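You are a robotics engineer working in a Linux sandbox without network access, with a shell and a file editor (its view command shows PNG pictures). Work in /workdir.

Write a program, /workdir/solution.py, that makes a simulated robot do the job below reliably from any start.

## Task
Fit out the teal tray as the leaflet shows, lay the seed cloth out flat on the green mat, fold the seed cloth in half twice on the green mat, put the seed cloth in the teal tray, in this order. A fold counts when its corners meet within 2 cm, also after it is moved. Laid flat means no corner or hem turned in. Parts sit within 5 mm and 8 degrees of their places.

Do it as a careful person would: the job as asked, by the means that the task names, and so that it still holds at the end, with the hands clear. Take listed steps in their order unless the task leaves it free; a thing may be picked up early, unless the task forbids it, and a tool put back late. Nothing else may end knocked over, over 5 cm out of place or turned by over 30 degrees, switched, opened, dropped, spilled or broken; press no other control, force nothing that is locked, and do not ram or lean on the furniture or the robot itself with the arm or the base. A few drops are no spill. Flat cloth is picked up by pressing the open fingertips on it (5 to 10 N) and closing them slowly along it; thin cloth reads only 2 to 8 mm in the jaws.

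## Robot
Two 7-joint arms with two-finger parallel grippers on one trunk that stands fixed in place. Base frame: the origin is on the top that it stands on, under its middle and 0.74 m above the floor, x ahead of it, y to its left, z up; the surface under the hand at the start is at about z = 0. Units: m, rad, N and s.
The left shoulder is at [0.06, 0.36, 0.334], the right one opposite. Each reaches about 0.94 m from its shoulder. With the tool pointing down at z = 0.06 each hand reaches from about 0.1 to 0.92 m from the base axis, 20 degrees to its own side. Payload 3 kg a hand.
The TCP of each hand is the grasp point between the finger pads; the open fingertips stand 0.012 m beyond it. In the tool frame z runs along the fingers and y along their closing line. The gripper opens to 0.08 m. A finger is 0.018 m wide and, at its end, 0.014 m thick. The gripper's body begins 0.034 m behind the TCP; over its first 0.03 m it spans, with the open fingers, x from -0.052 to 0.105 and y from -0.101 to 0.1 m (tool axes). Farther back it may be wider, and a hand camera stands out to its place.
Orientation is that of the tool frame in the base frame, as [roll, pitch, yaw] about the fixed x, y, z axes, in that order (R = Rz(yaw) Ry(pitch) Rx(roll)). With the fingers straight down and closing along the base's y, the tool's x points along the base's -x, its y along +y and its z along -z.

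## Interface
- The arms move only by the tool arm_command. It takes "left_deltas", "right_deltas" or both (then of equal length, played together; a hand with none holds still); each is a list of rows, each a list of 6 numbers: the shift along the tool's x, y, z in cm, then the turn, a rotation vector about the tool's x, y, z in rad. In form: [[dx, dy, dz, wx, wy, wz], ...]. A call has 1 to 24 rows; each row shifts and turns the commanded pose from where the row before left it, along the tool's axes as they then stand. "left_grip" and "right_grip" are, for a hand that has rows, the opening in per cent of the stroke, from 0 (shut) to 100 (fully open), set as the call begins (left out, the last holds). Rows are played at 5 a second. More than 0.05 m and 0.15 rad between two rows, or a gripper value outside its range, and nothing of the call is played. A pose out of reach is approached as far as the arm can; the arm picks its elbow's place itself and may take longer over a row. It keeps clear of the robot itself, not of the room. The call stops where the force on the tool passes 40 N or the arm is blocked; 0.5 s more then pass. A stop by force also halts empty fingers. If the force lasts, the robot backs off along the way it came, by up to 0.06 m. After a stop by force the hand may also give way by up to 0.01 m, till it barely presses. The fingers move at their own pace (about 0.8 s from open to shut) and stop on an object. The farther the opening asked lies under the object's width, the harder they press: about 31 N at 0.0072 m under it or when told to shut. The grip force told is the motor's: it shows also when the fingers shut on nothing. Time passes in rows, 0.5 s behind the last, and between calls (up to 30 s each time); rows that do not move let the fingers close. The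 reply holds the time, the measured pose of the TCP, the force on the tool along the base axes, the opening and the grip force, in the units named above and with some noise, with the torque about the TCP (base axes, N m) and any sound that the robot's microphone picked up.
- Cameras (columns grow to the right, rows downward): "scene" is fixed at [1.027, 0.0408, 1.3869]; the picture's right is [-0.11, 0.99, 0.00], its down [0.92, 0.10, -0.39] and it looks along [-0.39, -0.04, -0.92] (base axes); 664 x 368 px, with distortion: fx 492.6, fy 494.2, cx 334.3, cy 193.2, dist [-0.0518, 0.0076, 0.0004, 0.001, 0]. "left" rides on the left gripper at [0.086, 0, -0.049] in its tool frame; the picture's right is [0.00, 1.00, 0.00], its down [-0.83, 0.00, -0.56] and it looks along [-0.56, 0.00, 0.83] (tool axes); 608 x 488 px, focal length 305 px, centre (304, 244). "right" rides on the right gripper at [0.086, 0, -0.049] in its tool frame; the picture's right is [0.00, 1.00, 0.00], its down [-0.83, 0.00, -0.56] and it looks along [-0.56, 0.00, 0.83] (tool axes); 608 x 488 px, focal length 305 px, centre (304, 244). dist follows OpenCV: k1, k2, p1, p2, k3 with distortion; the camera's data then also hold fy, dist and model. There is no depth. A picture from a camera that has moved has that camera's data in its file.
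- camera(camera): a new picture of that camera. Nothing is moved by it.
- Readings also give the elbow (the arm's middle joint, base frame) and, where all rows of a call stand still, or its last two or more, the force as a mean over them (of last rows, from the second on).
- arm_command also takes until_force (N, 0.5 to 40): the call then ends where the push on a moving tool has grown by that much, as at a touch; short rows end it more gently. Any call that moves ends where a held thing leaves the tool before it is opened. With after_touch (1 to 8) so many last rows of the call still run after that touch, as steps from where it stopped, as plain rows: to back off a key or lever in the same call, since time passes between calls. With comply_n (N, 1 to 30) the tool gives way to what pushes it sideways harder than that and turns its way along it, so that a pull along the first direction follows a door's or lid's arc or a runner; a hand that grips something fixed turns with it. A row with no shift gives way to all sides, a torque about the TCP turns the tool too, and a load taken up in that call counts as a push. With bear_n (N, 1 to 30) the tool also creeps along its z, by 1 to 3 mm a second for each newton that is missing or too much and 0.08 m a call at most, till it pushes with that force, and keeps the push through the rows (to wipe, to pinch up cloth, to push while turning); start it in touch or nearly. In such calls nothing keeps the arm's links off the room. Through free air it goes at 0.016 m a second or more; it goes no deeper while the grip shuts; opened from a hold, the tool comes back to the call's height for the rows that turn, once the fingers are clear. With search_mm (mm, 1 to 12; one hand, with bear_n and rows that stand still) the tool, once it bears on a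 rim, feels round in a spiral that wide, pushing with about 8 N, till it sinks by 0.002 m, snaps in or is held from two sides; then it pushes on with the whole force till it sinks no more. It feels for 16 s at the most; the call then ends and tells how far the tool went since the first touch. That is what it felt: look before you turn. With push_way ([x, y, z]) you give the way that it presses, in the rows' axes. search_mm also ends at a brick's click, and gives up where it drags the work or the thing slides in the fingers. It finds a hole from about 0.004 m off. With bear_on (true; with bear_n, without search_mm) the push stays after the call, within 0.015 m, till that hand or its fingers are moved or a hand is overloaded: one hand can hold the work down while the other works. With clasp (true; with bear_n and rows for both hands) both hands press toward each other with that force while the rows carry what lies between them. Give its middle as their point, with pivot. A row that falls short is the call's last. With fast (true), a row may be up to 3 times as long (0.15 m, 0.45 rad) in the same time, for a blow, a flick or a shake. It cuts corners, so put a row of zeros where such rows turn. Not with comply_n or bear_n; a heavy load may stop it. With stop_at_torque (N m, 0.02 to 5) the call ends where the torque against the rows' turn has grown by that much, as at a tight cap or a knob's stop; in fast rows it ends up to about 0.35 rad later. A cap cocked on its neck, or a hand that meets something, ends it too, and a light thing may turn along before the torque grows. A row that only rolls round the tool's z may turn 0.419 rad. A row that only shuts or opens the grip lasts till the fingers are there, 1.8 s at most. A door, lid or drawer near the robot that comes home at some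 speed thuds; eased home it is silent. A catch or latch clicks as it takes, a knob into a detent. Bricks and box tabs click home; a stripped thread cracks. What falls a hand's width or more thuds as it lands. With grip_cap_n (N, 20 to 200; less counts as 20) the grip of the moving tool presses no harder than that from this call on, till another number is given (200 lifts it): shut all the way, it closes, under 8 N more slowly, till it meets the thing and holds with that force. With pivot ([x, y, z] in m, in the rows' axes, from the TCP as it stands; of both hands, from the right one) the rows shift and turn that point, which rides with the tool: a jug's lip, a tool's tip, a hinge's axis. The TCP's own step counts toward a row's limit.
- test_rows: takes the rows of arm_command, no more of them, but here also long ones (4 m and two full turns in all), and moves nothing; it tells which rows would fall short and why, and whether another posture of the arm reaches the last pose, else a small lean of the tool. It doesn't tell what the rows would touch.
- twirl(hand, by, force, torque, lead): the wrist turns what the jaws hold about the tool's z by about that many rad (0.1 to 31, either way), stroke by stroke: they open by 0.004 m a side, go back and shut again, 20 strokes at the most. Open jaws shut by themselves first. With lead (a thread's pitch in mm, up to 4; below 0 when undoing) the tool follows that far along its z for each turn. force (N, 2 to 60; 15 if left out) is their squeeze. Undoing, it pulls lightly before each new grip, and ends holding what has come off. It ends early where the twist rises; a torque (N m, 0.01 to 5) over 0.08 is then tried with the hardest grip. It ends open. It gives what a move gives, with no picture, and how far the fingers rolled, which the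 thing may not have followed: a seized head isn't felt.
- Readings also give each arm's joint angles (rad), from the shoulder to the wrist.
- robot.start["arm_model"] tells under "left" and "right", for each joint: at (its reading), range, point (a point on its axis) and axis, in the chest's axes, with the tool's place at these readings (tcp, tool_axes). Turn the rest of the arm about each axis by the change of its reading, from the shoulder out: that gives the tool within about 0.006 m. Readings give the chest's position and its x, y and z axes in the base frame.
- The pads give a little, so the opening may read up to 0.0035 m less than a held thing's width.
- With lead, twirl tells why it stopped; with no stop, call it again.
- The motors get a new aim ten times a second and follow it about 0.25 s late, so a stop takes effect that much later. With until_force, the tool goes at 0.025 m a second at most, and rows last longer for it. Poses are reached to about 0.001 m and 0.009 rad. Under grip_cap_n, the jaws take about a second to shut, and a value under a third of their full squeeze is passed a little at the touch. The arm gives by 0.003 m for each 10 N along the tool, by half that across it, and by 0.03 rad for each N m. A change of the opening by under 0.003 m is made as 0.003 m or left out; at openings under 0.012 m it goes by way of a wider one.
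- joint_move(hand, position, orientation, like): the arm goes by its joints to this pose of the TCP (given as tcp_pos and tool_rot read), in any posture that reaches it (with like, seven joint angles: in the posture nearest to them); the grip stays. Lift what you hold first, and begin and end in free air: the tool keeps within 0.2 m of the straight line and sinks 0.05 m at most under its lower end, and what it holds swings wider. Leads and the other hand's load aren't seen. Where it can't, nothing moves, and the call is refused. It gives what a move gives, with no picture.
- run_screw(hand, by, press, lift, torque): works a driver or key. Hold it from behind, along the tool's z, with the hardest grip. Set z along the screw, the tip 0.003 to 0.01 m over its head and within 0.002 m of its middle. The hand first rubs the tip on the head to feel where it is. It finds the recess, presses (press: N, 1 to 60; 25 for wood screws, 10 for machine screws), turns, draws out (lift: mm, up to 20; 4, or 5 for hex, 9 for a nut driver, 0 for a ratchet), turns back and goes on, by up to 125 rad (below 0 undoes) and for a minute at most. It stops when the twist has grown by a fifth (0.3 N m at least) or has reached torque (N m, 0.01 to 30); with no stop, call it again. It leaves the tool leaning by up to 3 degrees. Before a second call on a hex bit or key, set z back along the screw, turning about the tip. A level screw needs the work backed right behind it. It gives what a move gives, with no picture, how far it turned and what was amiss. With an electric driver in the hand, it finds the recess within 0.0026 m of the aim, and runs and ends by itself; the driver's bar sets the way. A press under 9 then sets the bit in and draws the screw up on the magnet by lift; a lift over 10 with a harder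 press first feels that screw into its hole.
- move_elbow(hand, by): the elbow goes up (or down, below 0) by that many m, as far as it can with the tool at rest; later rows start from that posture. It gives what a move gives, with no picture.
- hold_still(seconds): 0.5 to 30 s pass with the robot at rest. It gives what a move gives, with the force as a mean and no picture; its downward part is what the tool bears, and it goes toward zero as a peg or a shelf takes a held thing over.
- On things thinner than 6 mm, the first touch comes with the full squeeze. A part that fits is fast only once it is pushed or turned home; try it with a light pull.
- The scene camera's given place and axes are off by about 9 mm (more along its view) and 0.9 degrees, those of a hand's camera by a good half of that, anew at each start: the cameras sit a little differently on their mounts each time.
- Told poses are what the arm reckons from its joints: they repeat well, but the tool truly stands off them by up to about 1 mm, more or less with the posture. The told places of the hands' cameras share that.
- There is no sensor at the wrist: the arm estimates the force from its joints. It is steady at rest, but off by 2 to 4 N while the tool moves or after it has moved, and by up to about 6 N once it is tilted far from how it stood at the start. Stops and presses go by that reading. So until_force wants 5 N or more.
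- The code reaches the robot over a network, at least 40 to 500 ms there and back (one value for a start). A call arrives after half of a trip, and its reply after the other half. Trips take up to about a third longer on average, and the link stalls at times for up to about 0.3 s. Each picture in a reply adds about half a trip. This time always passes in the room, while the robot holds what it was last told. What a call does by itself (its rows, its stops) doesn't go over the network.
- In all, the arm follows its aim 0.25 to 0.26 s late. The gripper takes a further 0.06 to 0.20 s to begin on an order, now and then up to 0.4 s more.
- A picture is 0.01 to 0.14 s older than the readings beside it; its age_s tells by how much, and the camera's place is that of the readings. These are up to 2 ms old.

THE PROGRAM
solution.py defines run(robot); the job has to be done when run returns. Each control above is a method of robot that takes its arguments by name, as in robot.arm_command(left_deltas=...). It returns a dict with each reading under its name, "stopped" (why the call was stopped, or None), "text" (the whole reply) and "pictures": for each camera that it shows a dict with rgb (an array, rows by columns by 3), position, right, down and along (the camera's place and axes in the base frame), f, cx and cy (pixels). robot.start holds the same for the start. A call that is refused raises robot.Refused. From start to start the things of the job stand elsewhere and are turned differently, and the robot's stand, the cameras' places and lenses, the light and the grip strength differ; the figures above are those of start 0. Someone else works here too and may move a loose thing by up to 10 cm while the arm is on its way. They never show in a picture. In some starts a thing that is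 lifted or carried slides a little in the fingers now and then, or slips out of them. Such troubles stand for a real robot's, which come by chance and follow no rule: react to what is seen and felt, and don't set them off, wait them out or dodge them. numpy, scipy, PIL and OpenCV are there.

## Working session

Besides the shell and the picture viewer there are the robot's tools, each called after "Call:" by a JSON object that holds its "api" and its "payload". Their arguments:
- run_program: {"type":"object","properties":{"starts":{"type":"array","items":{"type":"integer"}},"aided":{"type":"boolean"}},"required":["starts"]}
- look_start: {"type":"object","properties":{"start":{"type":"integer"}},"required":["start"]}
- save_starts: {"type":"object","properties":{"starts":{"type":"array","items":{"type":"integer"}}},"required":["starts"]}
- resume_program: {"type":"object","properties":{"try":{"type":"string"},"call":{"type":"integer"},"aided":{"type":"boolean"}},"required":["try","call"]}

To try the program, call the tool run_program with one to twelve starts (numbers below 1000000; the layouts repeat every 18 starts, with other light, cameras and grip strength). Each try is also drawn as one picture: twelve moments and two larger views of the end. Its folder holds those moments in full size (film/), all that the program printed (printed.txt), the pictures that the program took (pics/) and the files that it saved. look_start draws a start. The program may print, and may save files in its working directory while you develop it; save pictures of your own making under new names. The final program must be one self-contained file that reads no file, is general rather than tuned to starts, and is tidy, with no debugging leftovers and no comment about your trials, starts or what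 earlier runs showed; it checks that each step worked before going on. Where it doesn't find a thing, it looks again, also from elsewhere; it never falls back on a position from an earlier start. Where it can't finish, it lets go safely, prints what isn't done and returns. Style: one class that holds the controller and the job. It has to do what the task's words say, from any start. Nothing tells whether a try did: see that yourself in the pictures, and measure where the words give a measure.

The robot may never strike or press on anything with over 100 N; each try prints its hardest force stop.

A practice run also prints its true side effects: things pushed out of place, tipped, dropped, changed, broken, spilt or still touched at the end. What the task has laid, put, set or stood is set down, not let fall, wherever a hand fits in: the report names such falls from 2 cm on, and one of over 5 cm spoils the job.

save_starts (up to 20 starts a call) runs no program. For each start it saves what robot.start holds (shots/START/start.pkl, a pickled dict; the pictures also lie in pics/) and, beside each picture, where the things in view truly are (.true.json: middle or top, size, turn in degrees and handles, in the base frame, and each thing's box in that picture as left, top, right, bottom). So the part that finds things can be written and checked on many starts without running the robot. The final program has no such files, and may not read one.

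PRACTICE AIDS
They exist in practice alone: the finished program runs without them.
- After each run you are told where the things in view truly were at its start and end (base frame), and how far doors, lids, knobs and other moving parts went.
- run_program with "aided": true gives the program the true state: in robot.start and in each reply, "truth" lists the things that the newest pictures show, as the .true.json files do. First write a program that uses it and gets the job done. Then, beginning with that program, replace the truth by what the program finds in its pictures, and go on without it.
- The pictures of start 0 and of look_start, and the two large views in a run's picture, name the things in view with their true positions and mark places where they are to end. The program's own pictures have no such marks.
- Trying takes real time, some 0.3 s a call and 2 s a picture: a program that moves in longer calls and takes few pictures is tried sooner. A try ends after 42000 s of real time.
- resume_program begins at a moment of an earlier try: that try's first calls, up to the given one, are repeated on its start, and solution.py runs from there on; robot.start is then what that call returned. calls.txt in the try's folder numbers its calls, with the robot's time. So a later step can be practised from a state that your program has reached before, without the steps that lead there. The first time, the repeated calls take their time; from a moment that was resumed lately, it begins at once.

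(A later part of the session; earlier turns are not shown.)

```bash
cd /workdir && cat src/g_cloth.py
```

```text
    # ------------------------------------------------------------ handling the cloth

    def watch_pose(self, hand):
        return camera_pose(self.mat[:2] + [0.0, 0.2 * SIDE[hand]], 0.41, -SIDE[hand] * np.pi / 2, -0.05)

    def rest_pose(self, hand):
        return pose(self.mat[:2] + [-0.05, 0.38 * SIDE[hand]], 0.3, -SIDE[hand] * np.pi / 2)

    def apart(self, hand, p=None):
        """A pose above a low one, and to the hand's own side of it: the way on which two hands pass each other."""
        p = self.aim[hand] if p is None else p
        return pose(p[:2] + [0.0, 0.1 * SIDE[hand]], 0.22, *p[3:]) if p[2] < 0.2 else p

    def see_cloth(self):
        self.move({hand: [self.apart(hand), self.watch_pose(hand)] for hand in HANDS}, opening=STROKE)
        views = [self.look(hand) for hand in HANDS]
        self.unwind()
        self.leaflet = locate_leaflet(views, self.mat) or self.leaflet
        edge = cloth_outline(views, self.mat, self.leaflet)
        if edge is None:
            raise Trouble("the cloth was not found")
        return edge

    def can_press(self, hand, p, opening):
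        on_table = np.abs(p[1] - self.mat[1]) < 0.2 and p[0] < self.mat[0] + 0.2
        return (on_table and in_reach(hand, p) and np.linalg.norm(p[:2] - shoulder(hand)) > STIFF_RANGE
                and self.room_at(p, opening) > 0.003)

    def grips_at(self, hand, edge, tip):
        """The ways in which a hand can pinch a tip of the cloth, each with a cost."""
        grips = []
        for sign in (1, -1):
            near, hem, far = edge[(tip.index + sign * np.array([4, 10, 22])) % len(edge)]
            inward = sign * left_of(unit(far - near))
            width = chord(edge, hem, inward)
            for yaw in heading(far - near) + np.pi * np.arange(-2, 3):
                grips.append((0.0, hem_grip(hem, inward, yaw) if width > 0.03 else
                              plain_grip(hem + inward * width / 2, yaw, 0.046)))
        for yaw in heading(tip.inward) + np.pi * np.arange(-2, 3):
            grips.append((0.5 * (tip.angle > 75), plain_grip(tip.point + 0.022 * tip.inward, yaw, 0.046)))
        return [(cost + sum(0.6 for p in self.misses if np.linalg.norm((p - grip.pose)[:4] * [1, 1, 0, 0.03]) < 0.012), grip)
                for cost, grip in grips if self.can_press(hand, grip.pose, grip.opening)]

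    def press(self, poses, force, **openings):
        """Bring the fingertips down from just above their poses until they press on the cloth."""
        self.move(poses, step=0.013, **openings)
        self.stay(poses, 6, bear_n=force)
        LOG('pressed', self)

    def pinch(self, grips, force=8):
        """Press the open fingertips on the cloth, close them along it and lift a little."""
        idle = {hand: [self.rest_pose(hand)] * 3 for hand in HANDS if hand not in grips}
        openings = {hand + "_grip": 100 * grip.opening / STROKE for hand, grip in grips.items()}
        self.move({**idle, **{hand: [self.apart(hand, grip.pose), raised(grip.pose, 0.12), raised(grip.pose, 0.025)]
                              for hand, grip in grips.items()}}, **openings)
        self.press({hand: grip.pose for hand, grip in grips.items()}, force)
        self.move({hand: shifted(self.aim[hand], grip.follow) for hand, grip in grips.items()},
                  step=0.0112, rest=2, opening=0.0, bear_n=force)
        LOG('pinch', self)
        self.move({hand: raised(self.aim[hand], 0.015) for hand in grips}, opening=0.0, rest=1)
        LOG('lifted', self)
        missed = [grip.pose for hand, grip in grips.items() if not self.holds(hand)]
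        if missed:
            self.misses += missed
            self.let_go(grips)
        return not missed

    def let_go(self, hands, lift=0.1):
        self.stay(hands, 1, opening=0.03)
        self.move({hand: raised(self.aim[hand], lift) for hand in hands}, rest=1)

    def sweep(self, hem, outward):
        """Smooth a hem out to a point: one finger pins the cloth while the opening jaws slide the other over it."""
        options = [(abs(yaw - self.aim[hand][3]) + 8 * np.linalg.norm(hem - self.aim[hand][:2]), hand, stroke_to(hem, outward, yaw))
                   for hand in HANDS for yaw in heading(outward) + np.pi * np.arange(-2.5, 3)]
        options = [(cost, hand, stroke) for cost, hand, stroke in options if all(self.can_press(hand, *stage) for stage in stroke)]
        if not options:
            NOTE('   no sweep', hem, outward)
            return
        _, hand, stroke = min(options, key=lambda option: option[0])
        start = stroke[0][0]
        self.rise([OTHER[hand]])
        self.move({OTHER[hand]: self.rest_pose(OTHER[hand])})
        self.move({hand: [pose(self.aim[hand], max(self.aim[hand][2], 0.12), *self.aim[hand][3:]), raised(start, 0.1), raised(start, 0.035)]}, opening=0.0)
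        self.press({hand: raised(start, 0.009)}, 6)
        for p, opening in stroke[1:]:
            self.move({hand: pose(p, self.aim[hand][2], *p[3:])}, step=0.0135, rest=1, opening=opening, bear_n=6)
        LOG('swept', self, [hand])
        self.move({hand: raised(self.aim[hand], 0.04)}, rest=1)

    # ------------------------------------------------------------ laying the cloth flat

    def choose_tip(self, edge):
        """The grip for one hand on the tip that sticks out most."""
        options = [(cost - 12 * np.linalg.norm(tip.point - edge.mean(0)) - 4 * tip.point[0] + 0.01 * tip.angle
                    + 0.4 * (way(grip.pose[3]) @ tip.inward < 0) + 0.1 * abs(grip.pose[3] + SIDE[hand] * 2.3)
                    - SIDE[hand] * self.mat[1], hand, grip)
                   for tip in cloth_tips(edge) for hand in HANDS for cost, grip in self.grips_at(hand, edge, tip)]
        if not options:
            raise Trouble("no part of the cloth can be reached")
        _, hand, grip = min(options, key=lambda option: option[0])
        return {hand: grip}

    def choose_pair(self, edge, held):
        """The grips for both hands on the most promising two tips, or None."""
        pairs = [(pair_worth(edge, a, b, held), a, b) for a, b in combinations(cloth_tips(edge), 2)]
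        best, choice = 0.25, None
        for worth, a, b in sorted(pairs, key=lambda pair: -pair[0]):
            for on_left, on_right in ((a, b), (b, a)) if worth > best else ():
                swing = wrap(np.pi / 2 - heading(on_left.point - on_right.point))
                for (cost_l, left), (cost_r, right) in product(self.grips_at("left", edge, on_left),
                                                               self.grips_at("right", edge, on_right)):
                    askew = abs(left.pose[3] + swing + np.pi / 2) + abs(right.pose[3] + swing - np.pi / 2)
                    score = worth - 0.3 * (cost_l + cost_r) - 0.07 * askew - 0.03 * abs(swing)
                    if score > best and abs(swing) < 2.0 and min(
                            gap_between(shifted(left.pose, k * left.follow), shifted(right.pose, k * right.follow))
                            for k in (0, 1)) > 0.015:
                        best, choice = score, {"left": left, "right": right}
        return choice

    def front_hem(self, shape):
        """The grips for both hands on the ends of the hem that lies farthest from the robot, or None."""
        hem = hem_of(shape.corners, 0.0)
        grips = {hand: hem_grip(hem.middle + SIDE[hand] * (hem.length / 2 - 0.02) * left_of(way(hem.facing)), -way(hem.facing),
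                                hem.facing - SIDE[hand] * np.pi / 2) for hand in HANDS}
        usable = all(self.can_press(hand, grip.pose, grip.opening) for hand, grip in grips.items())
        return grips if usable and not self.misses else None

    def trail(self, hand):
        """Let the cloth hang from one hand, and trail it across the mat; returns where it was let go."""
        side, mat = SIDE[hand], self.mat[:2]
        yaw = -side * 2.6
        self.move({OTHER[hand]: self.rest_pose(OTHER[hand])})
        start, end = mat + [0.15, 0.16 * side], mat + [-0.11, -0.15 * side]
        self.carry({hand: [raised(self.aim[hand], 0.04), pose(mat, 0.3, yaw), leaning(start, 0.43, yaw, 0.25)]}, rest=3)
        self.carry({hand: [pose(end + 0.15 * (start - end), 0.05, yaw), pose(end, 0.028, -side * np.pi)]}, step=0.03)
        self.let_go([hand])
        return [end]

    def spread(self):
        """Let the cloth hang taut between both hands, and draw it on to the mat; returns where it was let go.

        It is drawn in over the table's edge, which keeps the trailing hem from tucking under.
        """
        left, right = self.aim["left"], self.aim["right"]
        middle, span = (left[:2] + right[:2]) / 2, np.linalg.norm(left[:2] - right[:2])
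        start = heading(left - right)
        swing = wrap(np.pi / 2 - start)
        askew = {hand: np.clip(self.aim[hand][3] + swing + SIDE[hand] * np.pi / 2, -1.5, 1.5) for hand in HANDS}

        def line(ahead, z, width, share, lean=0.0):
            return {hand: leaning(self.mat[:2] + [ahead, SIDE[hand] * width / 2], z,
                                  share * askew[hand] - SIDE[hand] * np.pi / 2, lean) for hand in HANDS}

        share = next((k for k in (1.0, 0.7, 0.4) if gap_between(*line(0.0, 0.4, span, k).values()) > 0.03), 0.0)
        top = line(0.03, 0.38, span, share)
        self.carry({hand: [pose(middle + k * (self.mat[:2] + [0.03, 0.0] - middle) + SIDE[hand] * span / 2 * way(start + k * swing),
                                0.03 + 0.35 * k ** 0.7, self.aim[hand][3] + k * (top[hand][3] - self.aim[hand][3]))
                           for k in (0.03, 0.25, 0.5, 0.75, 1.0)] for hand in HANDS})
        LOG('up', self)
        self.carry(line(0.03, 0.38, CLOTH + 0.02, share), step=0.01, until_force=5)
        LOG('stretched', self)
        span = self.aim["left"][1] - self.aim["right"][1] - 0.006
        if span > CLOTH + 0.008:
            raise Slip("the hands hold opposite corners")
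        end = next((ahead for ahead in np.arange(-0.1, -0.04, 0.005)
                    if min(map(self.room_at, line(ahead, 0.018, span, share).values())) > 0.008), -0.04)
        self.carry(line(0.25, 0.34, span, share, 0.35), step=0.025, rest=2)
        self.carry({hand: [line(ahead, z, span, share, lean)[hand]
                           for ahead, z, lean in ((0.25, 0.24, 0.35), (0.2, 0.17, 0.35), (end + 0.06, 0.045, 0.0))]
                    for hand in HANDS}, step=0.025)
        self.carry(line(end, 0.018, span, share), step=0.015)
        LOG('laid', self)
        held = [self.aim[hand][:2] for hand in HANDS]
        self.let_go(HANDS, 0.13)
        return held

    def smooth(self, edge):
        """Sweep out the rolled hems and corners of an open cloth; returns its outline after that."""
        tried = []
        for _ in range(SWEEPS):
            shape = shape_of(edge)
            flaws = [(hem, outward) for hem, outward in flaws_of(shape)
                     if not any(np.linalg.norm(hem - old) < 0.06 and outward @ old_way > 0.9 for old, old_way in tried)]
            if not flaws or not is_open(shape):
                break
            SHOW(self, edge, {'left': stroke_to(*flaws[0], heading(flaws[0][1]) + np.pi / 2)[-1][0]}, 'sweep')
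            tried.append(flaws[0])
            self.sweep(*flaws[0])
            edge = self.see_cloth()
        return edge

    def lay_flat(self):
        """Open the cloth out pass by pass; returns its outline once it lies flat."""
        held, areas = [], []
        for _ in range(PASSES):
            edge = self.smooth(self.see_cloth())
            shape = shape_of(edge)
            if lies_flat(shape):
                SHOW(self, edge, {}, 'FLAT')
                return edge
            areas.append(shape.area)
            stuck = len(areas) > 2 and max(areas[-3:]) < min(0.65, areas[-3] + 0.05)
            grips = self.front_hem(shape) if is_open(shape) else None
            grips = grips or (self.choose_pair(edge, held) if shape.area > 0.19 and not stuck else None)
            grips = grips or self.choose_tip(edge)
            SHOW(self, edge, {h: g.pose for h, g in grips.items()})
            if not self.pinch(grips):
                continue
            self.misses = []
            try:
                held = self.spread() if len(grips) == 2 else self.trail(*grips)
            except Slip:
                LOG('slip', self)
                held = self.recover_cloth()
            if len(held) < 2:
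                areas = []
        raise Trouble("the cloth would not lie flat")

    def recover_cloth(self):
        """After a slip, trail the cloth out with a hand that still holds it."""
        holding = sorted((hand for hand in HANDS if self.holds(hand) and self.width(hand) < 0.02), key=self.width)
        if holding:
            self.stay([hand for hand in HANDS if hand != holding[0]], 1, opening=STROKE)
            try:
                return self.trail(holding[0])
            except Slip:
                pass
        self.let_go(HANDS)
        return []

    # ------------------------------------------------------------ folding the cloth

    def fold(self, edge, plan):
        """Pinch both ends of the cloth's middle line, lift it till the halves hang together, and trail it on to the mat."""
        corners = four_corners(edge)
        ends = hem_of(corners, plan.line).middle, hem_of(corners, plan.line + np.pi).middle
        middle, line = np.mean(ends, 0) + plan.shift * way(plan.lay), heading(ends[0] - ends[1])
        reach = (edge[np.abs(cross(way(line), edge - middle)) < 0.015] - middle) @ way(line)
        middle, span = middle + (reach.max() + reach.min()) / 2 * way(line), np.ptp(reach) - 2 * plan.inset

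        def across(point, angle):
            return {hand: plain_grip(point + SIDE[hand] * span / 2 * way(angle), angle - np.pi * (hand == "left"), plan.opening, plan.lean)
                    for hand in HANDS}

        def through(*stops):
            return {hand: [raised(across(self.mat[:2] + plan.place + ahead * way(plan.lay), plan.line)[hand].pose, z - TIP - 0.01)
                           for ahead, z in stops] for hand in HANDS}

        grips = across(middle, line)
        SHOW(self, edge, {h: g.pose for h, g in grips.items()}, 'fold')
        if not self.pinch(grips):
            return False
        CN(self, 'pinched')
        self.carry({hand: raised(self.aim[hand], 0.06) for hand in HANDS}, step=0.015)
        self.carry(through((-0.11, 0.175)), step=0.02, rest=2)
        CN(self, 'up'); SNAP(self, 'up')
        self.carry(through((-0.07, 0.145), (-0.02, 0.11), (0.055, 0.04), (0.085, 0.022)), step=0.015)
        CN(self, 'laid')
        self.let_go(HANDS)
        return True

    # ------------------------------------------------------------ putting the cloth in the tray

    def stow(self, edge):
        """Take the folded cloth by its spine, which faces the tray, and draw it in over the rim."""
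        hand = "left"
        spine = hem_of(four_corners(edge), np.pi / 2)
        outward = way(spine.facing)
        near = edge[np.abs(cross(outward, edge - spine.middle)) < 0.015] - spine.middle
        grip = hem_grip(spine.middle + (near @ outward).max() * outward, -outward, spine.facing - np.pi / 2,
                        SPINE_DEPTH, SPINE_OPENING, 0.0045)
        if not self.pinch({hand: grip}, 10):
            return
        CN(self, 'spine')

        def in_tray(across, z):
            return beside(self.tray, (0.008, across), TIP + z)

        start = shifted(raised(self.aim[hand], 0.03), 0.03 * outward)
        self.carry({hand: [start, in_tray(-0.16, 0.055)]}, step=0.015)
        CN(self, 'turned')
        self.carry({hand: [in_tray(-0.08, 0.055), in_tray(-0.02, 0.048), in_tray(0.027, 0.027)]}, step=0.015)
        LOG('stowed', self); CN(self, 'stowed')
        self.move({hand: in_tray(0.057, 0.027)}, step=0.008, opening=SPINE_OPENING, rest=1)
        self.move({hand: raised(self.aim[hand], 0.14)})
```

```bash
cd /workdir && cat src/e_class.py src/d_cloth_vision.py
```

```text
# ---------------------------------------------------------------- room for the hands

def hand_points(p):
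    """Points on the hand's body and camera at a pose."""
    local = [np.array(list(product(*(np.linspace(a, b, n) for a, b, n in zip(low, high, counts)))))
             for (low, high), counts in zip(HAND_BOXES, ((3, 9, 3), (7, 3, 3)))]
    return p[:3] + np.vstack(local) @ tool_axes(p).T


def finger_points(p, opening):
    """Points on the ends of the two fingers at a pose."""
    spans = [sign * (opening / 2 + thick) for sign in (-1, 1) for thick in (0.0, 0.007, 0.014)]
    return p[:3] + np.array(list(product((-0.009, 0.0, 0.009), spans, (TIP,)))) @ tool_axes(p).T


def beyond_box(points, place, size):
    """Roughly how far points are beside an upright box."""
    return (np.abs((points[:, :2] - place[:2]) @ turned(place[3])[:2, :2]) - np.array(size[:2]) / 2).max(1)


def shoulder(hand):
    return np.array([0.06, 0.36 * SIDE[hand]])


def arm_of(hand, p):
    """From the shoulder to the wrist, as seen from above."""
    return p[:2] - 0.3 * tool_axes(p)[:2, 2] - shoulder(hand)


def in_reach(hand, p, margin=0.3):
    """Whether the wrist gets to a pose, and the last joint is in range there."""
    arm = arm_of(hand, p)
    twist = SIDE[hand] * (p[3] - heading(arm))
    return 0.27 < np.linalg.norm(arm) < REACH and -3.64 + margin < twist < 2.07 - margin


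def gap_between(left, right):
    """Roughly the least room between the two hands and forearms."""
    hands, arms = [], []
    for hand, p in zip(HANDS, (left, right)):
        hands.append(hand_points(p))
        wrist = p[:3] - 0.31 * tool_axes(p)[:, 2]
        back = shoulder(hand) - wrist[:2]
        rise = np.interp(np.linalg.norm(back), (0.35, 0.6, 0.8), (1.3, 0.6, 0.15))
        forearm = [wrist + at(unit(back) * d, rise * max(d - 0.09, 0.0)) for d in np.linspace(0, 0.33, 12)]
        arms.append(np.vstack([np.linspace(p[:3] - 0.13 * tool_axes(p)[:, 2], wrist, 7), forearm]))

    def least(a, b):
        return np.linalg.norm(a[:, None] - b, axis=-1).min()

    return min(least(*hands) - 0.005, least(*arms) - 0.115,
               least(hands[0], arms[1]) - 0.06, least(hands[1], arms[0]) - 0.06)


def hem_grip(hem, inward, yaw, depth=HEM_DEPTH, opening=HEM_OPENING, thickness=0.0):
    """A pinch across a hem: one fingertip stays on the cloth while the other scrapes the hem up to it."""
    roll = thickness / (opening + 0.014) * np.sign(cross(way(yaw), inward))
    return SimpleNamespace(pose=pose(hem + (depth - opening / 2) * inward, TIP + 0.01, yaw, 0.0, roll),
                           opening=opening, follow=opening / 2 * inward)


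def plain_grip(point, yaw, opening, pitch=0.0):
    """A pinch that gathers the cloth from both sides."""
    return SimpleNamespace(pose=pose(point, TIP + 0.01, yaw, pitch), opening=opening, follow=np.zeros(2))


def stroke_to(hem, outward, yaw):
    """The poses of a stroke out over a hem, each with its opening.

    The inner fingertip stays where it is, and the outer one glides a layer higher.
    """
    return [(pose(hem + (opening / 2 - SWEEP_DEPTH) * outward, TIP + 0.003, yaw, 0.0,
                  np.sign(cross(way(yaw), outward)) * 0.0026 / (max(opening, 0.016) + 0.014)), opening)
            for opening in np.linspace(0.0, STROKE, 4)]


class Trouble(Exception):
    """A step of the job did not work."""


class Slip(Trouble):
    """A hand lost what it held."""


class SproutingTrayJob:
    """The controller and the job."""

    def __init__(self, robot):
        self.robot = robot
        self.state = robot.start
        self.aim = {hand: np.zeros(6) for hand in HANDS}
        self.aim = {hand: self.measured(hand) for hand in HANDS}
        self.gains = {hand: np.ones(3, np.float32) for hand in HANDS}
        self.mounts = {hand: np.zeros(6) for hand in HANDS}
        self.mat = self.leaflet = self.tray = self.board = self.label = self.clearance = None
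        self.laths = []
        self.misses = []

    # ------------------------------------------------------------ motion

    def measured(self, hand):
        axes = Rotation.from_euler("xyz", self.state[hand + "_tool_rot"]).as_matrix()
        pitch, roll, yaw = Rotation.from_matrix(axes @ FLIP).as_euler("yxz")
        p = self.state[hand + "_tcp_pos"]
        return pose(p, p[2], self.aim[hand][3] + wrap(yaw - self.aim[hand][3]), -pitch, roll)

    def width(self, hand):
        return self.state[hand + "_gripper_width"]

    def force(self, hand):
        return np.array(self.state.get(hand + "_mean force", self.state[hand + "_force"]))

    def move(self, paths, step=0.045, opening=None, rest=0, **options):
        """Move hands together through their poses; returns why they were stopped, if they were."""
        paths = {hand: np.vstack([self.aim[hand], path]) for hand, path in paths.items()}
        poses = {hand: [path[0]] for hand, path in paths.items()}
        for leg in range(1, len(next(iter(paths.values())))):
            spans = [path[leg] - path[leg - 1] for path in paths.values()]
            count = max(max(np.linalg.norm(s[:3]) / step, np.hypot(s[3], np.hypot(s[4], s[5])) / 0.125) for s in spans)
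            for hand, path in paths.items():
                poses[hand] += list(np.linspace(path[leg - 1], path[leg], max(1, int(np.ceil(count))) + 1)[1:])
        rows = {hand: [self.row(a, b) for a, b in zip(line, line[1:])] + [[0.0] * 6] * rest
                for hand, line in poses.items()}
        if opening is not None:
            options.update({hand + "_grip": float(np.clip(100 * opening / STROKE, 0, 100)) for hand in paths})
        for first in range(0, len(next(iter(rows.values()))), 24):
            self.state = self.robot.arm_command(**{hand + "_deltas": line[first:first + 24]
                                                   for hand, line in rows.items()}, **options)
            for hand, line in poses.items():
                self.aim[hand] = line[min(first + 24, len(line) - 1)]
                reached = self.measured(hand)
                off = np.linalg.norm((reached - self.aim[hand])[:3])
                if self.state["stopped"] or "bear_n" in options or off > (0.002 if rest and not any(rows[hand][:first + 24][-1]) else 0.008):
                    self.aim[hand] = reached
            if self.state["stopped"]:
                break
        return self.state["stopped"]

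    @staticmethod
    def row(start, end):
        axes = tool_axes(start)
        turn = Rotation.from_matrix(axes.T @ tool_axes(end)).as_rotvec()
        return [float(v) for v in (*(100 * (end - start)[:3] @ axes), *turn)]

    def holds(self, hand):
        return self.width(hand) > 0.0008

    def carry(self, paths, **options):
        """Move hands that hold something, and go no further if they lose it or are stopped."""
        stopped = self.move(paths, **options)
        if not all(self.holds(hand) for hand in paths):
            raise Slip("what was held slipped from the fingers")
        if stopped and "until_force" not in options:
            raise Trouble(stopped)

    def stay(self, hands, rows=1, **options):
        return self.move({hand: self.aim[hand] for hand in hands}, rest=rows - 1, **options)

    def unwind(self):
        """Bring raised arms that have wound themselves round at the shoulder back to their plain posture."""
        for hand, p in self.aim.items():
            if abs(self.state[hand + "_joint angles"][2]) > 0.55 and p[2] > 0.16:
                out = SIDE[hand] * heading(arm_of(hand, p))
                try:
                    self.state = self.robot.joint_move(
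                        hand=hand, position=p[:3].tolist(), like=[-out, 0.0, 0.0, 2.2, 0.0, 1.0, SIDE[hand] * p[3] - out],
                        orientation=Rotation.from_matrix(tool_axes(p)).as_euler("xyz").tolist())
                except self.robot.Refused:
                    continue

    def look(self, hand):
        return self.corrected(make_view(self.robot.camera(camera=hand)["pictures"][hand], hand, self.width(hand)))

    def corrected(self, view):
        view.rgb = np.where(view.rgb.min(-1, keepdims=True) > 250, view.rgb, view.rgb * self.gains[view.hand])
        return remounted(view, self.mounts[view.hand])

    def boxes(self, skip=None):
        """The rigid things on the table, as places and sizes of boxes that stand on it."""
        boxes = [(lath, (*LATH[:2], lath_ends(lath)[:, 2].max() + LATH[2] / 2)) for lath in self.laths if lath is not skip]
        if self.board is not None:
            boxes += [(self.board, BOARD)] + [(beside(self.board, (x, 0.0), 0.0), (0.008, BOARD[1], 0.016)) for x in RIBS]
        if self.tray is not None:
            boxes += [(self.tray, (*TRAY[:2], TRAY_FLOOR)), (beside(self.tray, POCKET, 0.0), (0.014, 0.026, 0.034))]
            for sign in (-1, 1):
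                boxes += [(beside(self.tray, (0.113 * sign, 0.0), 0.0), (0.004, *TRAY[1:])),
                          (beside(self.tray, (0.0, 0.113 * sign), 0.0), (TRAY[0], 0.004, TRAY[2]))]
        if self.label is not None and self.label is not skip:
            boxes.append((self.label, (0.01, PLATE[1], self.label[2] + PLATE[2] / 2)))
        return boxes

    def room_at(self, p, opening=None, skip=None):
        """The least room between a hand and the rigid things; its fingers count if an opening is given."""
        points = hand_points(p) if opening is None else np.vstack([hand_points(p), finger_points(p, opening)])
        rooms = [points[:, 1].min() - (self.mat[1] - 0.65)]
        if self.leaflet is not None:
            ahead = points[:, :2] @ self.leaflet.normal - self.leaflet.depth + 0.48 * points[:, 2]
            aside = np.abs(points[:, 1] - self.mat[1]) - 0.28
            rooms.append(np.max([0.9 * ahead, aside, points[:, 2] - 0.27], 0).min())
        rooms += [np.maximum(beyond_box(points, place, size), points[:, 2] - size[2]).min() for place, size in self.boxes(skip)]
        return min(rooms)

    # ------------------------------------------------------------ finding the way about

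    def survey(self):
        """Find the mat, and calibrate both cameras on its edges."""
        self.move({hand: camera_pose((0.44, 0.24 * SIDE[hand]), 0.40, 0.0, -0.3) for hand in HANDS}, opening=STROKE)
        views = [self.look(hand) for hand in HANDS]
        mat = locate_mat(views)
        if mat is None:
            raise Trouble("the green mat was not found")
        for ahead, aside, z, yaw in ((0.0, 0.26, 0.27, 1.57), (0.15, 0.2, 0.32, 2.6)):
            self.move({hand: camera_pose(mat[:2] + [ahead, aside * SIDE[hand]], z, -yaw * SIDE[hand], -0.1)
                       for hand in HANDS})
            views += [self.look(hand) for hand in HANDS]
        self.gains, self.mounts, self.mat, share = calibrate(views, mat)

# ---------------------------------------------------------------- the cloth

def pale_mask(rgb):
    """Cream cloth and paper, as against the grey table, the mat, wood and the tray."""
    red, blue = chroma(rgb, 1.0)
    bright = cv2.GaussianBlur(rgb, (0, 0), 1.0).min(-1) > 232
    return (bright | ((blue - red > 0.07) & (blue - red < 0.34))) & (red < 0.08)


def locate_leaflet(views, mat):
    """The line of the leaflet's foot, as its outward normal and its distance along that, or None."""
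    grid = table_grid(mat[:2] + [-0.36, -0.26], mat[:2] + [-0.08, 0.26], 0.002)
    falls = []
    for view in views:
        light = hide_fingers(view, np.log(cv2.GaussianBlur(view.rgb[..., 0], (0, 0), 1.0) + 4))
        light = sample(light, project(view, at(grid, 0.0)), np.nan)
        falls.append(np.clip((light[:-4] - light[4:]) / 0.15, -1, 1))
    fall = np.nan_to_num(np.fmin.reduce(falls))
    points = grid[2:-2]
    off_mat_edge = np.abs((points - mat[:2]) @ way(mat[2]) + mat[3] / 2) > 0.007
    points, fall = points[(fall > 0.3) & off_mat_edge], fall[(fall > 0.3) & off_mat_edge]
    lines = []
    for angle in np.radians(np.arange(-35, 35.1, 0.5)):
        votes = np.convolve(np.histogram(points @ way(angle), 250, (0.1, 0.6), weights=fall)[0], np.ones(4), "same")
        lines.append((votes.max(), angle, 0.104 + 0.002 * votes.argmax()))
    votes, angle, depth = max(lines)
    return SimpleNamespace(normal=way(angle), depth=depth) if votes > 200 else None


def cloth_outline(views, mat, leaflet, beyond=None):
    """The outline of the cloth on the table, anticlockwise in 2 mm steps, or None.

    With beyond, a point and a direction, only the part that lies ahead of that point counts.
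    """
    grid = table_grid(mat[:2] - [0.26, 0.32], mat[:2] + [0.22, 0.32], 0.001)
    on_mat = np.abs((grid - mat[:2]) @ turned(mat[2])[:2, :2]).max(-1) < mat[3] / 2 - 0.003
    maps = []
    for view in views:
        pixels = project(view, at(grid, 0.002))
        smooth = cv2.GaussianBlur(view.rgb, (0, 0), 0.7)
        redness = hide_fingers(view, (smooth[..., 0] + 4) / (smooth[..., 1] + 4))
        over_mat = np.clip((sample(redness, pixels, np.nan) - 0.80) / 0.24, 0, 1)
        over_table = sample(hide_fingers(view, pale_mask(view.rgb)), pixels, np.nan)
        maps.append(np.where(on_mat, over_mat, over_table))
    maps = np.array(maps)
    cloth = (np.nan_to_num(maps, nan=1.0).min(0) > 0.5) & np.isfinite(maps).any(0)
    if leaflet is not None:
        cloth &= grid @ leaflet.normal > leaflet.depth + 0.004
    if beyond is not None:
        cloth &= (grid - beyond[0]) @ beyond[1] > 0
    cloth = cv2.morphologyEx(cloth.astype(np.uint8), cv2.MORPH_CLOSE, np.ones((3, 3)))
    cloth = cv2.morphologyEx(cloth, cv2.MORPH_OPEN, np.ones((4, 4)), anchor=(1, 1))
    count, labels = cv2.connectedComponents(cloth)
    if count < 2:
        return None
    edge = contour_of(labels == 1 + np.bincount(labels[on_mat], minlength=count)[1:].argmax(), grid)
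    if abs(area_of(edge)) < 0.002:
        return None
    edge = edge if area_of(edge) > 0 else edge[::-1]
    edge = np.mean([np.roll(edge, k, 0) for k in (-1, 0, 1)], 0)
    run = np.append(0, np.cumsum(np.linalg.norm(np.roll(edge, -1, 0) - edge, axis=1)))
    steps = np.linspace(0, run[-1], round(run[-1] / 0.002), endpoint=False)
    return np.column_stack([np.interp(steps, run, np.append(edge[:, k], edge[0, k])) for k in (0, 1)])


def inner_angles(edge, span):
    ahead, behind = np.roll(edge, -span, 0) - edge, np.roll(edge, span, 0) - edge
    return np.degrees(np.arctan2(cross(ahead, behind), (ahead * behind).sum(1)) % (2 * np.pi))


def cloth_tips(edge):
    """The outline's pointed places, each with how much it looks like a free corner of the cloth."""
    fine, coarse = inner_angles(edge, 8), inner_angles(edge, 17)
    mean = 0.6 * fine + 0.4 * coarse
    lowest = np.min([np.roll(mean, k) for k in range(-9, 10)], 0)
    tips = []
    for k in np.flatnonzero((mean <= lowest) & (mean < 158)):
        inward = unit(unit(edge[(k + 14) % len(edge)] - edge[k]) + unit(edge[k - 14] - edge[k]))
        square = np.exp(-((fine[k] - 96) / 16) ** 2 - ((coarse[k] - 92) / 13) ** 2)
        sharp = 0.45 / (1 + np.exp((min(fine[k], coarse[k]) - 100) / 8))
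        tips.append(SimpleNamespace(index=k, point=edge[k], inward=inward, angle=mean[k],
                                    corner=max(square, sharp, 0.03)))
    return tips


def hem_between(edge, a, b):
    """How far the outline strays from the straight line between two of its tips."""
    if (b.index - a.index) % len(edge) > len(edge) / 2:
        a, b = b, a
    part = np.roll(edge, -a.index, 0)[:(b.index - a.index) % len(edge) + 1]
    return np.abs(cross(unit(b.point - a.point), part - a.point)).max()




def four_corners(edge):
    """The corners of a roughly rectangular outline, anticlockwise."""
    turn = np.radians(cv2.minAreaRect(edge.astype(np.float32))[2])
    return np.array([edge[np.argmax(edge @ way(turn + (k + 0.5) * np.pi / 2))] for k in range(4)])


def shape_of(edge):
    """An outline as a quadrangle: its corners, their angles, its sides and the deepest dent in each."""
    corners = four_corners(edge)
    places = [np.argmin(np.linalg.norm(edge - corner, axis=1)) for corner in corners]
    sides = np.roll(corners, -1, 0) - corners
    dents = []
    for place, following, side in zip(places, np.roll(places, -1), sides):
        part = np.roll(edge, -place, 0)[:(following - place) % len(edge) + 1]
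        depths = cross(unit(side), part - part[0])
        dents.append((depths.max(), part[depths.argmax()]))
    return SimpleNamespace(corners=corners, angles=inner_angles(edge, 8)[places], sides=sides,
                           lengths=np.linalg.norm(sides, axis=1), dents=dents, area=area_of(edge) / CLOTH ** 2)


def is_open(shape):
    return shape.area > 0.82 and shape.lengths.min() > CLOTH - 0.075 and max(depth for depth, _ in shape.dents) < 0.04


def lies_flat(shape):
    return (shape.area > 0.95 and shape.lengths.min() > CLOTH - 0.014 and shape.angles.max() < 120
            and max(depth for depth, _ in shape.dents) < 0.011)


def flaws_of(shape):
    """Where an open cloth falls short of its square: the points that its hems should reach, each with the way out."""
    flaws = []
    for k, (corner, side, length, (depth, dent)) in enumerate(zip(shape.corners, shape.sides, shape.lengths, shape.dents)):
        along, lack = unit(side), min(CLOTH - length, 0.02)
        inward = left_of(along)
        if shape.angles[k] > 114:
            outward = unit(unit(shape.sides[k - 1]) - along)
            flaws.append((0, corner + 0.012 * outward, outward))
        if lack > 0.01:
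            flaws += [(1, corner + 0.018 * inward - lack * along, -along), (1, corner + side + 0.018 * inward + lack * along, along)]
        if depth > 0.007:
            flaws.append((2, dent - depth * inward, -inward))
    return [flaw[1:] for flaw in sorted(flaws, key=lambda flaw: (flaw[0], flaw[2][0]))]


def end_of(corners, direction):
    """The two corners that lie farthest in a direction, the left one first."""
    pair = corners[np.argsort(corners @ direction)[2:]]
    return pair[np.argsort(-pair @ left_of(direction))]


def hem_of(corners, facing):
    """The side of a quadrangle that faces about one way: its middle, its length and the way it truly faces."""
    left, right = end_of(corners, way(facing))
    return SimpleNamespace(middle=(left + right) / 2, length=np.linalg.norm(left - right),
                           facing=facing + wrap(heading(left - right) - np.pi / 2 - facing))


def chord(edge, point, direction):
    """How far the cloth reaches from a point of its outline, up to 6 cm."""
    polygon = edge.astype(np.float32)
    return next((d for d in np.arange(0.008, 0.06, 0.002)
                 if cv2.pointPolygonTest(polygon, tuple(map(float, point + d * direction)), False) < 0), 0.06)


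def pair_worth(edge, a, b, held):
    """How much stretching the cloth between two tips promises, given where it was last let go.

    The best is two neighbouring corners, the next best a corner and a far point of its hem. The
    tip that trailed last is a corner, and the line to it from a single held point a diagonal.
    """
    span = np.linalg.norm(a.point - b.point)
    if not 0.13 < span < 1.07 * CLOTH:
        return 0.0
    corner, was_held, aside = [a.corner, b.corner], [False, False], 1.0
    if len(held):
        away = np.linalg.norm(edge - held[0], axis=1) if len(held) == 1 else np.abs(cross(unit(held[0] - held[1]), edge - held[1]))
        for k, tip in enumerate((a, b)):
            trailing = np.clip(1 - (away.max() - away[tip.index]) / 0.06, 0, 1)
            was_held[k] = away[tip.index] < 0.045
            corner[k] = 0.6 * corner[k] if was_held[k] else max(corner[k], 0.9 * trailing * (tip.angle < 125))
        if len(held) == 1:
            axis = unit(edge[away.argmax()] - held[0])
            aside = np.clip(max(abs(cross(axis, tip.point - held[0])) for tip in (a, b)) / 0.08, 0.1, 1)
    straight = np.exp(-(hem_between(edge, a, b) / 0.018) ** 2)
    neighbours = corner[0] * corner[1] * np.exp(-((span - CLOTH) / 0.05) ** 2)
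    worth = min(span / CLOTH, 1) * (0.25 + max(corner)) * (0.55 + 0.45 * straight) + neighbours + 0.3 * min(corner)
    return worth * aside * (0.3 if all(was_held) else 1.0)
```

```bash
cd /workdir && cat dev/dbg.py dev/r_cloth.py dev/r_all.py dev/a1.py dev/ed.py; tail -20 src/e_class.py
```

```text
import pickle, time
_T0 = time.time()
_N = [0]
def LOG(tag, job, hands=HANDS):
    s = job.state
    print('%6.1f %-9s' % (s['time'], tag), *['%s %s F%s w%.1f g%.0f |' % (h[0], np.round(np.array(s[h + '_tcp_pos']) * 1000).astype(int), np.round(job.force(h)).astype(int), job.width(h) * 1000, s[h + '_grasp_force']) for h in hands], (s['stopped'] or '')[:110], 'rt%d' % (time.time() - _T0), file=open('log.txt', 'a'))
GIVE_UP = 3; ROUNDS = 12; PASSES = 9; SWEEPS = 6
def NOTE(*a, **k):
    print(*a, file=open('log.txt', 'a'), **k)
_move = SproutingTrayJob.move
def move(self, paths, **k):
    goal = {h: np.atleast_2d(p)[-1].copy() for h, p in paths.items()}
    r = _move(self, paths, **k)
    if r and 'limit' in r: NOTE('FORCE', k, self.state['text'][:900].replace('\n', ' | '))
    for h in paths:
        off = np.linalg.norm((self.measured(h) - goal[h])[:3])
        if (r or off > 0.008) and 'until_force' not in k and 'bear_n' not in k:
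            NOTE('%6.1f SHORT' % self.state['time'], h, np.round(goal[h], 3), 'off %.0f' % (off * 1000), np.round(self.state[h + '_joint angles'], 2), self.state[h + '_elbow'], (r or '')[:150])
    return r
SproutingTrayJob.move = move
_unw = SproutingTrayJob.unwind
def unwind(self):
    e = {h: np.array(self.state[h + '_joint angles']) for h in HANDS}
    _unw(self)
    for h in HANDS:
        if abs(e[h][2]) > 0.55: NOTE('   unwind', h, np.round(e[h], 2), np.round(self.state[h + '_joint angles'], 2), np.round(1000 * (self.measured(h) - self.aim[h])))
SproutingTrayJob.unwind = unwind
_look = SproutingTrayJob.look
def look(self, hand):
    cam = self.robot.camera
    class R:
        def camera(_, camera):
            r = cam(camera=camera); self._truth = r.get('truth'); return r
    robot, self.robot = self.robot, R()
    try: v = _look(self, hand)
    finally: self.robot = robot
    self._views = getattr(self, '_views', [])[-3:] + [v]
    return v
SproutingTrayJob.look = look
def TRUE(job, name='seed cloth'):
    return [t for t in (getattr(job, '_truth', None) or []) if t['name'] == name]
def SHOW(job, edge, poses={}, text='', dy=0):
    _N[0] += 1
    lo = job.mat[:2] - [0.23, 0.25 - dy]
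    grid = table_grid(lo, job.mat[:2] + [0.23, 0.25 + dy], 0.001)
    a, b = [sample(v.rgb, project(v, at(grid, 0.002))) for v in job._views[-2:]]
    im = np.clip(np.where(grid[..., 1:] > job.mat[1], a, b), 0, 255).astype(np.uint8)
    px = lambda p: (int(round((p[1] - lo[1]) * 1000)), int(round((p[0] - lo[0]) * 1000)))
    if edge is not None:
        for p in edge[::2]: cv2.circle(im, px(p), 0, (0, 0, 255), -1)
        for t in cloth_tips(edge):
            cv2.putText(im, '%d %.1f' % (t.angle, t.corner), px(t.point), 0, 0.4, (0, 0, 160), 1)
        text += ' area %.2f' % (area_of(edge) / CLOTH ** 2)
        sh = shape_of(edge); NOTE('   shape', np.round(sh.lengths * 1000), np.round(sh.angles), np.round([1000 * d for d, _ in sh.dents]))
    for h, p in poses.items():
        d = tool_axes(p)[:2, 1] * 0.022
        cv2.line(im, px(p[:2] - d), px(p[:2] + d), (255, 0, 0) if h == 'left' else (255, 0, 255), 2)
        cv2.line(im, px(p[:2]), px(p[:2] + tool_axes(p)[:2, 0] * 0.05), (255, 0, 0) if h == 'left' else (255, 0, 255), 1)
    tr = TRUE(job)
    for t in tr:
        for k, c in enumerate(t['own_corners']): cv2.circle(im, px(c), 4, (255, 120, 0), 2)
        text += ' open %.2f' % t['lies_open']
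        c = np.array(t['own_corners'])
        NOTE('   corners', np.round(c * 1000).astype(int).tolist(), 'sides', np.round(np.linalg.norm(c - np.roll(c, 1, 0), axis=1) * 1000), t['lies_open'], t['top_z'])
    cv2.putText(im, '%d %s' % (_N[0], text), (3, 452), 0, 0.7, (255, 255, 0), 2)
    cv2.imwrite('show_%02d.png' % _N[0], im[..., ::-1])
    pickle.dump(dict(edge=edge, truth=tr, mat=job.mat, leaflet=job.leaflet, gains=job.gains, mounts=job.mounts, tray=job.tray, board=job.board, laths=job.laths, label=job.label, poses=poses, aim=job.aim), open('show_%02d.pkl' % _N[0], 'wb'))
    NOTE('show', _N[0], text)
def RESUME(robot):
    import base64
    d = pickle.loads(base64.b64decode(_STATE))
    job = SproutingTrayJob.__new__(SproutingTrayJob)
    st = robot.hold_still(seconds=0.5)
    job.__init__(SimpleNamespace(start=st)); job.robot = robot
    for k in ('mat', 'leaflet', 'gains', 'mounts', 'tray', 'aim', 'board', 'laths', 'label'):
        if k in d: setattr(job, k, d[k])
    job.aim = {h: job.measured(h) for h in HANDS}
    job._truth = d['truth']
    if job.tray is not None and len(job.tray) == 3: job.tray = pose(job.tray, 0.0155, job.tray[2])
    return job
_S = [0]
def SNAP(job, tag, cams=HANDS):
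    _S[0] += 1
    ims = []
    for c in cams:
        r = job.robot.camera(camera=c)
        if r.get('truth'): job._truth = r['truth']
        im = np.array(r['pictures'][c]['rgb'])
        im = im[130:450, 104:504] if c != 'scene' else cv2.resize(im, (577, 320))
        ims.append(im)
    im = np.ascontiguousarray(np.hstack(ims)[..., ::-1])
    cv2.putText(im, '%d %s' % (_S[0], tag), (3, 310), 0, 0.6, (0, 0, 255), 2)
    cv2.imwrite('snap_%02d.png' % _S[0], im)
    for t in TRUE(job): NOTE('   snap', _S[0], tag, np.round(np.array(t['own_corners']) * 1000).astype(int).tolist(), t['lies_open'], t['top_z'])
def CORNERS(job):
    return np.array(TRUE(job)[0]['own_corners'])[:, :2]
def TRUE_TRAY(job):
    for st in (job._truth or []), (job.robot.start.get('truth') or []):
        for t in st:
            if t['name'] == 'teal tray' and 'centre' in t:
                yaw = np.radians(t['yaw'] - 90); job.tray = pose(np.array(t['centre'][:2]) + 0.007 * way(yaw), 0.0155, yaw); return
def TRAYERR(job):
    tt = [t for t in TRUE(job, 'teal tray') if 'top' in t]
    NOTE('   tray', np.round(job.tray[:2] * 1000, 1), '%.1f' % np.degrees(job.tray[3]), *[(t['top'], t['yaw']) for t in tt])
def PARTS(job):
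    NOTE('%6.1f round' % job.state['time'], 'board', None if job.board is None else np.round(job.board[:4], 3), 'rt%d' % (time.time() - _T0))
    if job.tray is not None: TRAYERR(job)
    for l in job.laths: NOTE('     lath', np.round(l[:3] * 1000), np.round(np.degrees(l[3:])), None if job.tray is None else slot_of(l, job.tray))
def CN(job, tag, ahead=0.0, look=True):
    if look: job.look('left')
    for t in TRUE(job):
        c = np.array(t['own_corners']); d = np.linalg.norm(c[:, None] - c, axis=-1)[np.triu_indices(4, 1)]
        NOTE('   CN', tag, str(np.round(c * 1000).astype(int).tolist()).replace(' ', ''), 'pairs %.0f %.0f all %.0f' % (*np.sort(d)[:2] * 1000, d.max() * 1000), t['top_z'])

def run(robot):
    job = SproutingTrayJob(robot)
    job.survey(); TRUE_TRAY(job)
    for t in robot.start['truth']:
        if t['name'] == 'white seed label': job.label = pose(t['centre'], 0.074, np.radians(t['yaw'] - 90))
    try:
        edge = job.lay_flat()
        for plan in FOLDS:
            for _ in range(2):
                ok = job.fold(edge, plan)
                edge = job.see_cloth(); CN(job, 'FOLDED', 0, False)
                if ok: break
        SHOW(job, edge, {}, 'stack')
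        job.see_tray('left')
        job.stow(edge)
        job.move({'left': camera_pose(job.tray[:2] + [0, 0.12], 0.3, -np.pi / 2)}, opening=STROKE)
        CN(job, 'END', np.pi / 2); job._views = job._views[-1:] * 2; SHOW(job, None, {}, 'end', 0.25)
    except Trouble as e:
        print(e); NOTE('TROUBLE', e)

def run(robot):
    job = SproutingTrayJob(robot)
    job.survey()
    try:
        job.fit_laths()
        NOTE('LATHS DONE')
        job.fit_label()
    except Trouble as e:
        print(e); NOTE('TROUBLE', e)
        job.stay(HANDS, 1, opening=STROKE); job.rise(HANDS)
    try:
        job.misses = []
        job.rise(HANDS)
        edge = job.lay_flat()
        for fold in FOLDS:
            job.fold(edge, fold)
            edge = job.see_cloth(); CN(job, 'FOLDED', fold.facing + np.pi / 4, False)
        SHOW(job, edge, {}, 'stack')
        job.see_tray('left')
        job.stow(edge, 0.0)
        job.move({'left': camera_pose(job.tray[:2] + [0, 0.12], 0.3, -np.pi / 2)}, opening=STROKE)
        CN(job, 'END', np.pi / 2); job._views = job._views[-1:] * 2; SHOW(job, None, {}, 'end', 0.25)
    except Trouble as e:
        print(e); NOTE('TROUBLE', e)

def run(robot):
    job = RESUME(robot)
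    try:
        edge = job.see_cloth()
        c = four_corners(edge)
        sp = hem_of(c, 0.0); out = way(sp.facing); op = hem_of(c, np.pi)
        near = edge[np.abs(cross(out, edge - sp.middle)) < 0.015] - sp.middle
        P = {'left': sp.middle + ((near @ out).max() - 0.015) * out, 'right': sp.middle + ((near @ out).min() + 0.019) * out}
        Y = {'left': sp.facing - np.pi, 'right': sp.facing}
        grips = {h: plain_grip(P[h], Y[h], 0.07, 0.3) for h in HANDS}
        job.move({h: shifted(raised(grips[h].pose, 0.2), [0, 0.15 * SIDE[h]]) for h in HANDS})
        ok = job.pinch(grips); CN(job, 'pinched2'); SNAP(job, 'pinched2', ['left', 'right'])
        if not ok: return
        L = lambda y, z: {h: pose(P[h] + y * left_of(out), z, Y[h], 0.3) for h in HANDS}
        job.carry(L(0, 0.09), step=0.015, rest=2); CN(job, 'mid')
        job.carry(L(-0.1, 0.165), step=0.015, rest=2); CN(job, 'up2'); SNAP(job, 'up2', ['left', 'right'])
        job.carry({h: [L(-0.06, 0.14)[h], L(-0.01, 0.11)[h]] for h in HANDS}, step=0.015); CN(job, 'half'); SNAP(job, 'half')
        job.carry({h: [L(0.065, 0.04)[h], L(0.095, 0.024)[h]] for h in HANDS}, step=0.015); CN(job, 'laid'); SNAP(job, 'laid')
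        job.let_go(HANDS)
        job.move({h: shifted(job.aim[h], [0, 0.15 * SIDE[h]]) for h in HANDS})
        edge = job.see_cloth(); SHOW(job, edge); CN(job, 'FOLDED', 0, False)
    except Trouble as e:
        NOTE('TROUBLE', e)
def sub(f, a, b):
    s = open(f).read(); assert s.count(a) == 1, (f, a, s.count(a)); open(f, 'w').write(s.replace(a, b))
def between(f, a, b, new):
    s = open(f).read(); assert s.count(a) == 1, (f, a, s.count(a)); i = s.index(a); j = len(s) if b is None else s.index(b, i + 1)
    open(f, 'w').write(s[:i] + new + s[j:])
A, B, C, D, E, F, G = ['/workdir/src/' + n + '.py' for n in ('a_head', 'b_vision', 'c_parts_vision', 'd_cloth_vision', 'e_class', 'f_parts', 'g_cloth')]
DBG = '/workdir/dev/dbg.py'
            aside = np.abs(points[:, 1] - self.mat[1]) - 0.28
            rooms.append(np.max([0.9 * ahead, aside, points[:, 2] - 0.27], 0).min())
        rooms += [np.maximum(beyond_box(points, place, size), points[:, 2] - size[2]).min() for place, size in self.boxes(skip)]
        return min(rooms)

    # ------------------------------------------------------------ finding the way about

    def survey(self):
        """Find the mat, and calibrate both cameras on its edges."""
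        self.move({hand: camera_pose((0.44, 0.24 * SIDE[hand]), 0.40, 0.0, -0.3) for hand in HANDS}, opening=STROKE)
        views = [self.look(hand) for hand in HANDS]
        mat = locate_mat(views)
        if mat is None:
            raise Trouble("the green mat was not found")
        for ahead, aside, z, yaw in ((0.0, 0.26, 0.27, 1.57), (0.15, 0.2, 0.32, 2.6)):
            self.move({hand: camera_pose(mat[:2] + [ahead, aside * SIDE[hand]], z, -yaw * SIDE[hand], -0.1)
                       for hand in HANDS})
            views += [self.look(hand) for hand in HANDS]
        self.gains, self.mounts, self.mat, share = calibrate(views, mat)
```

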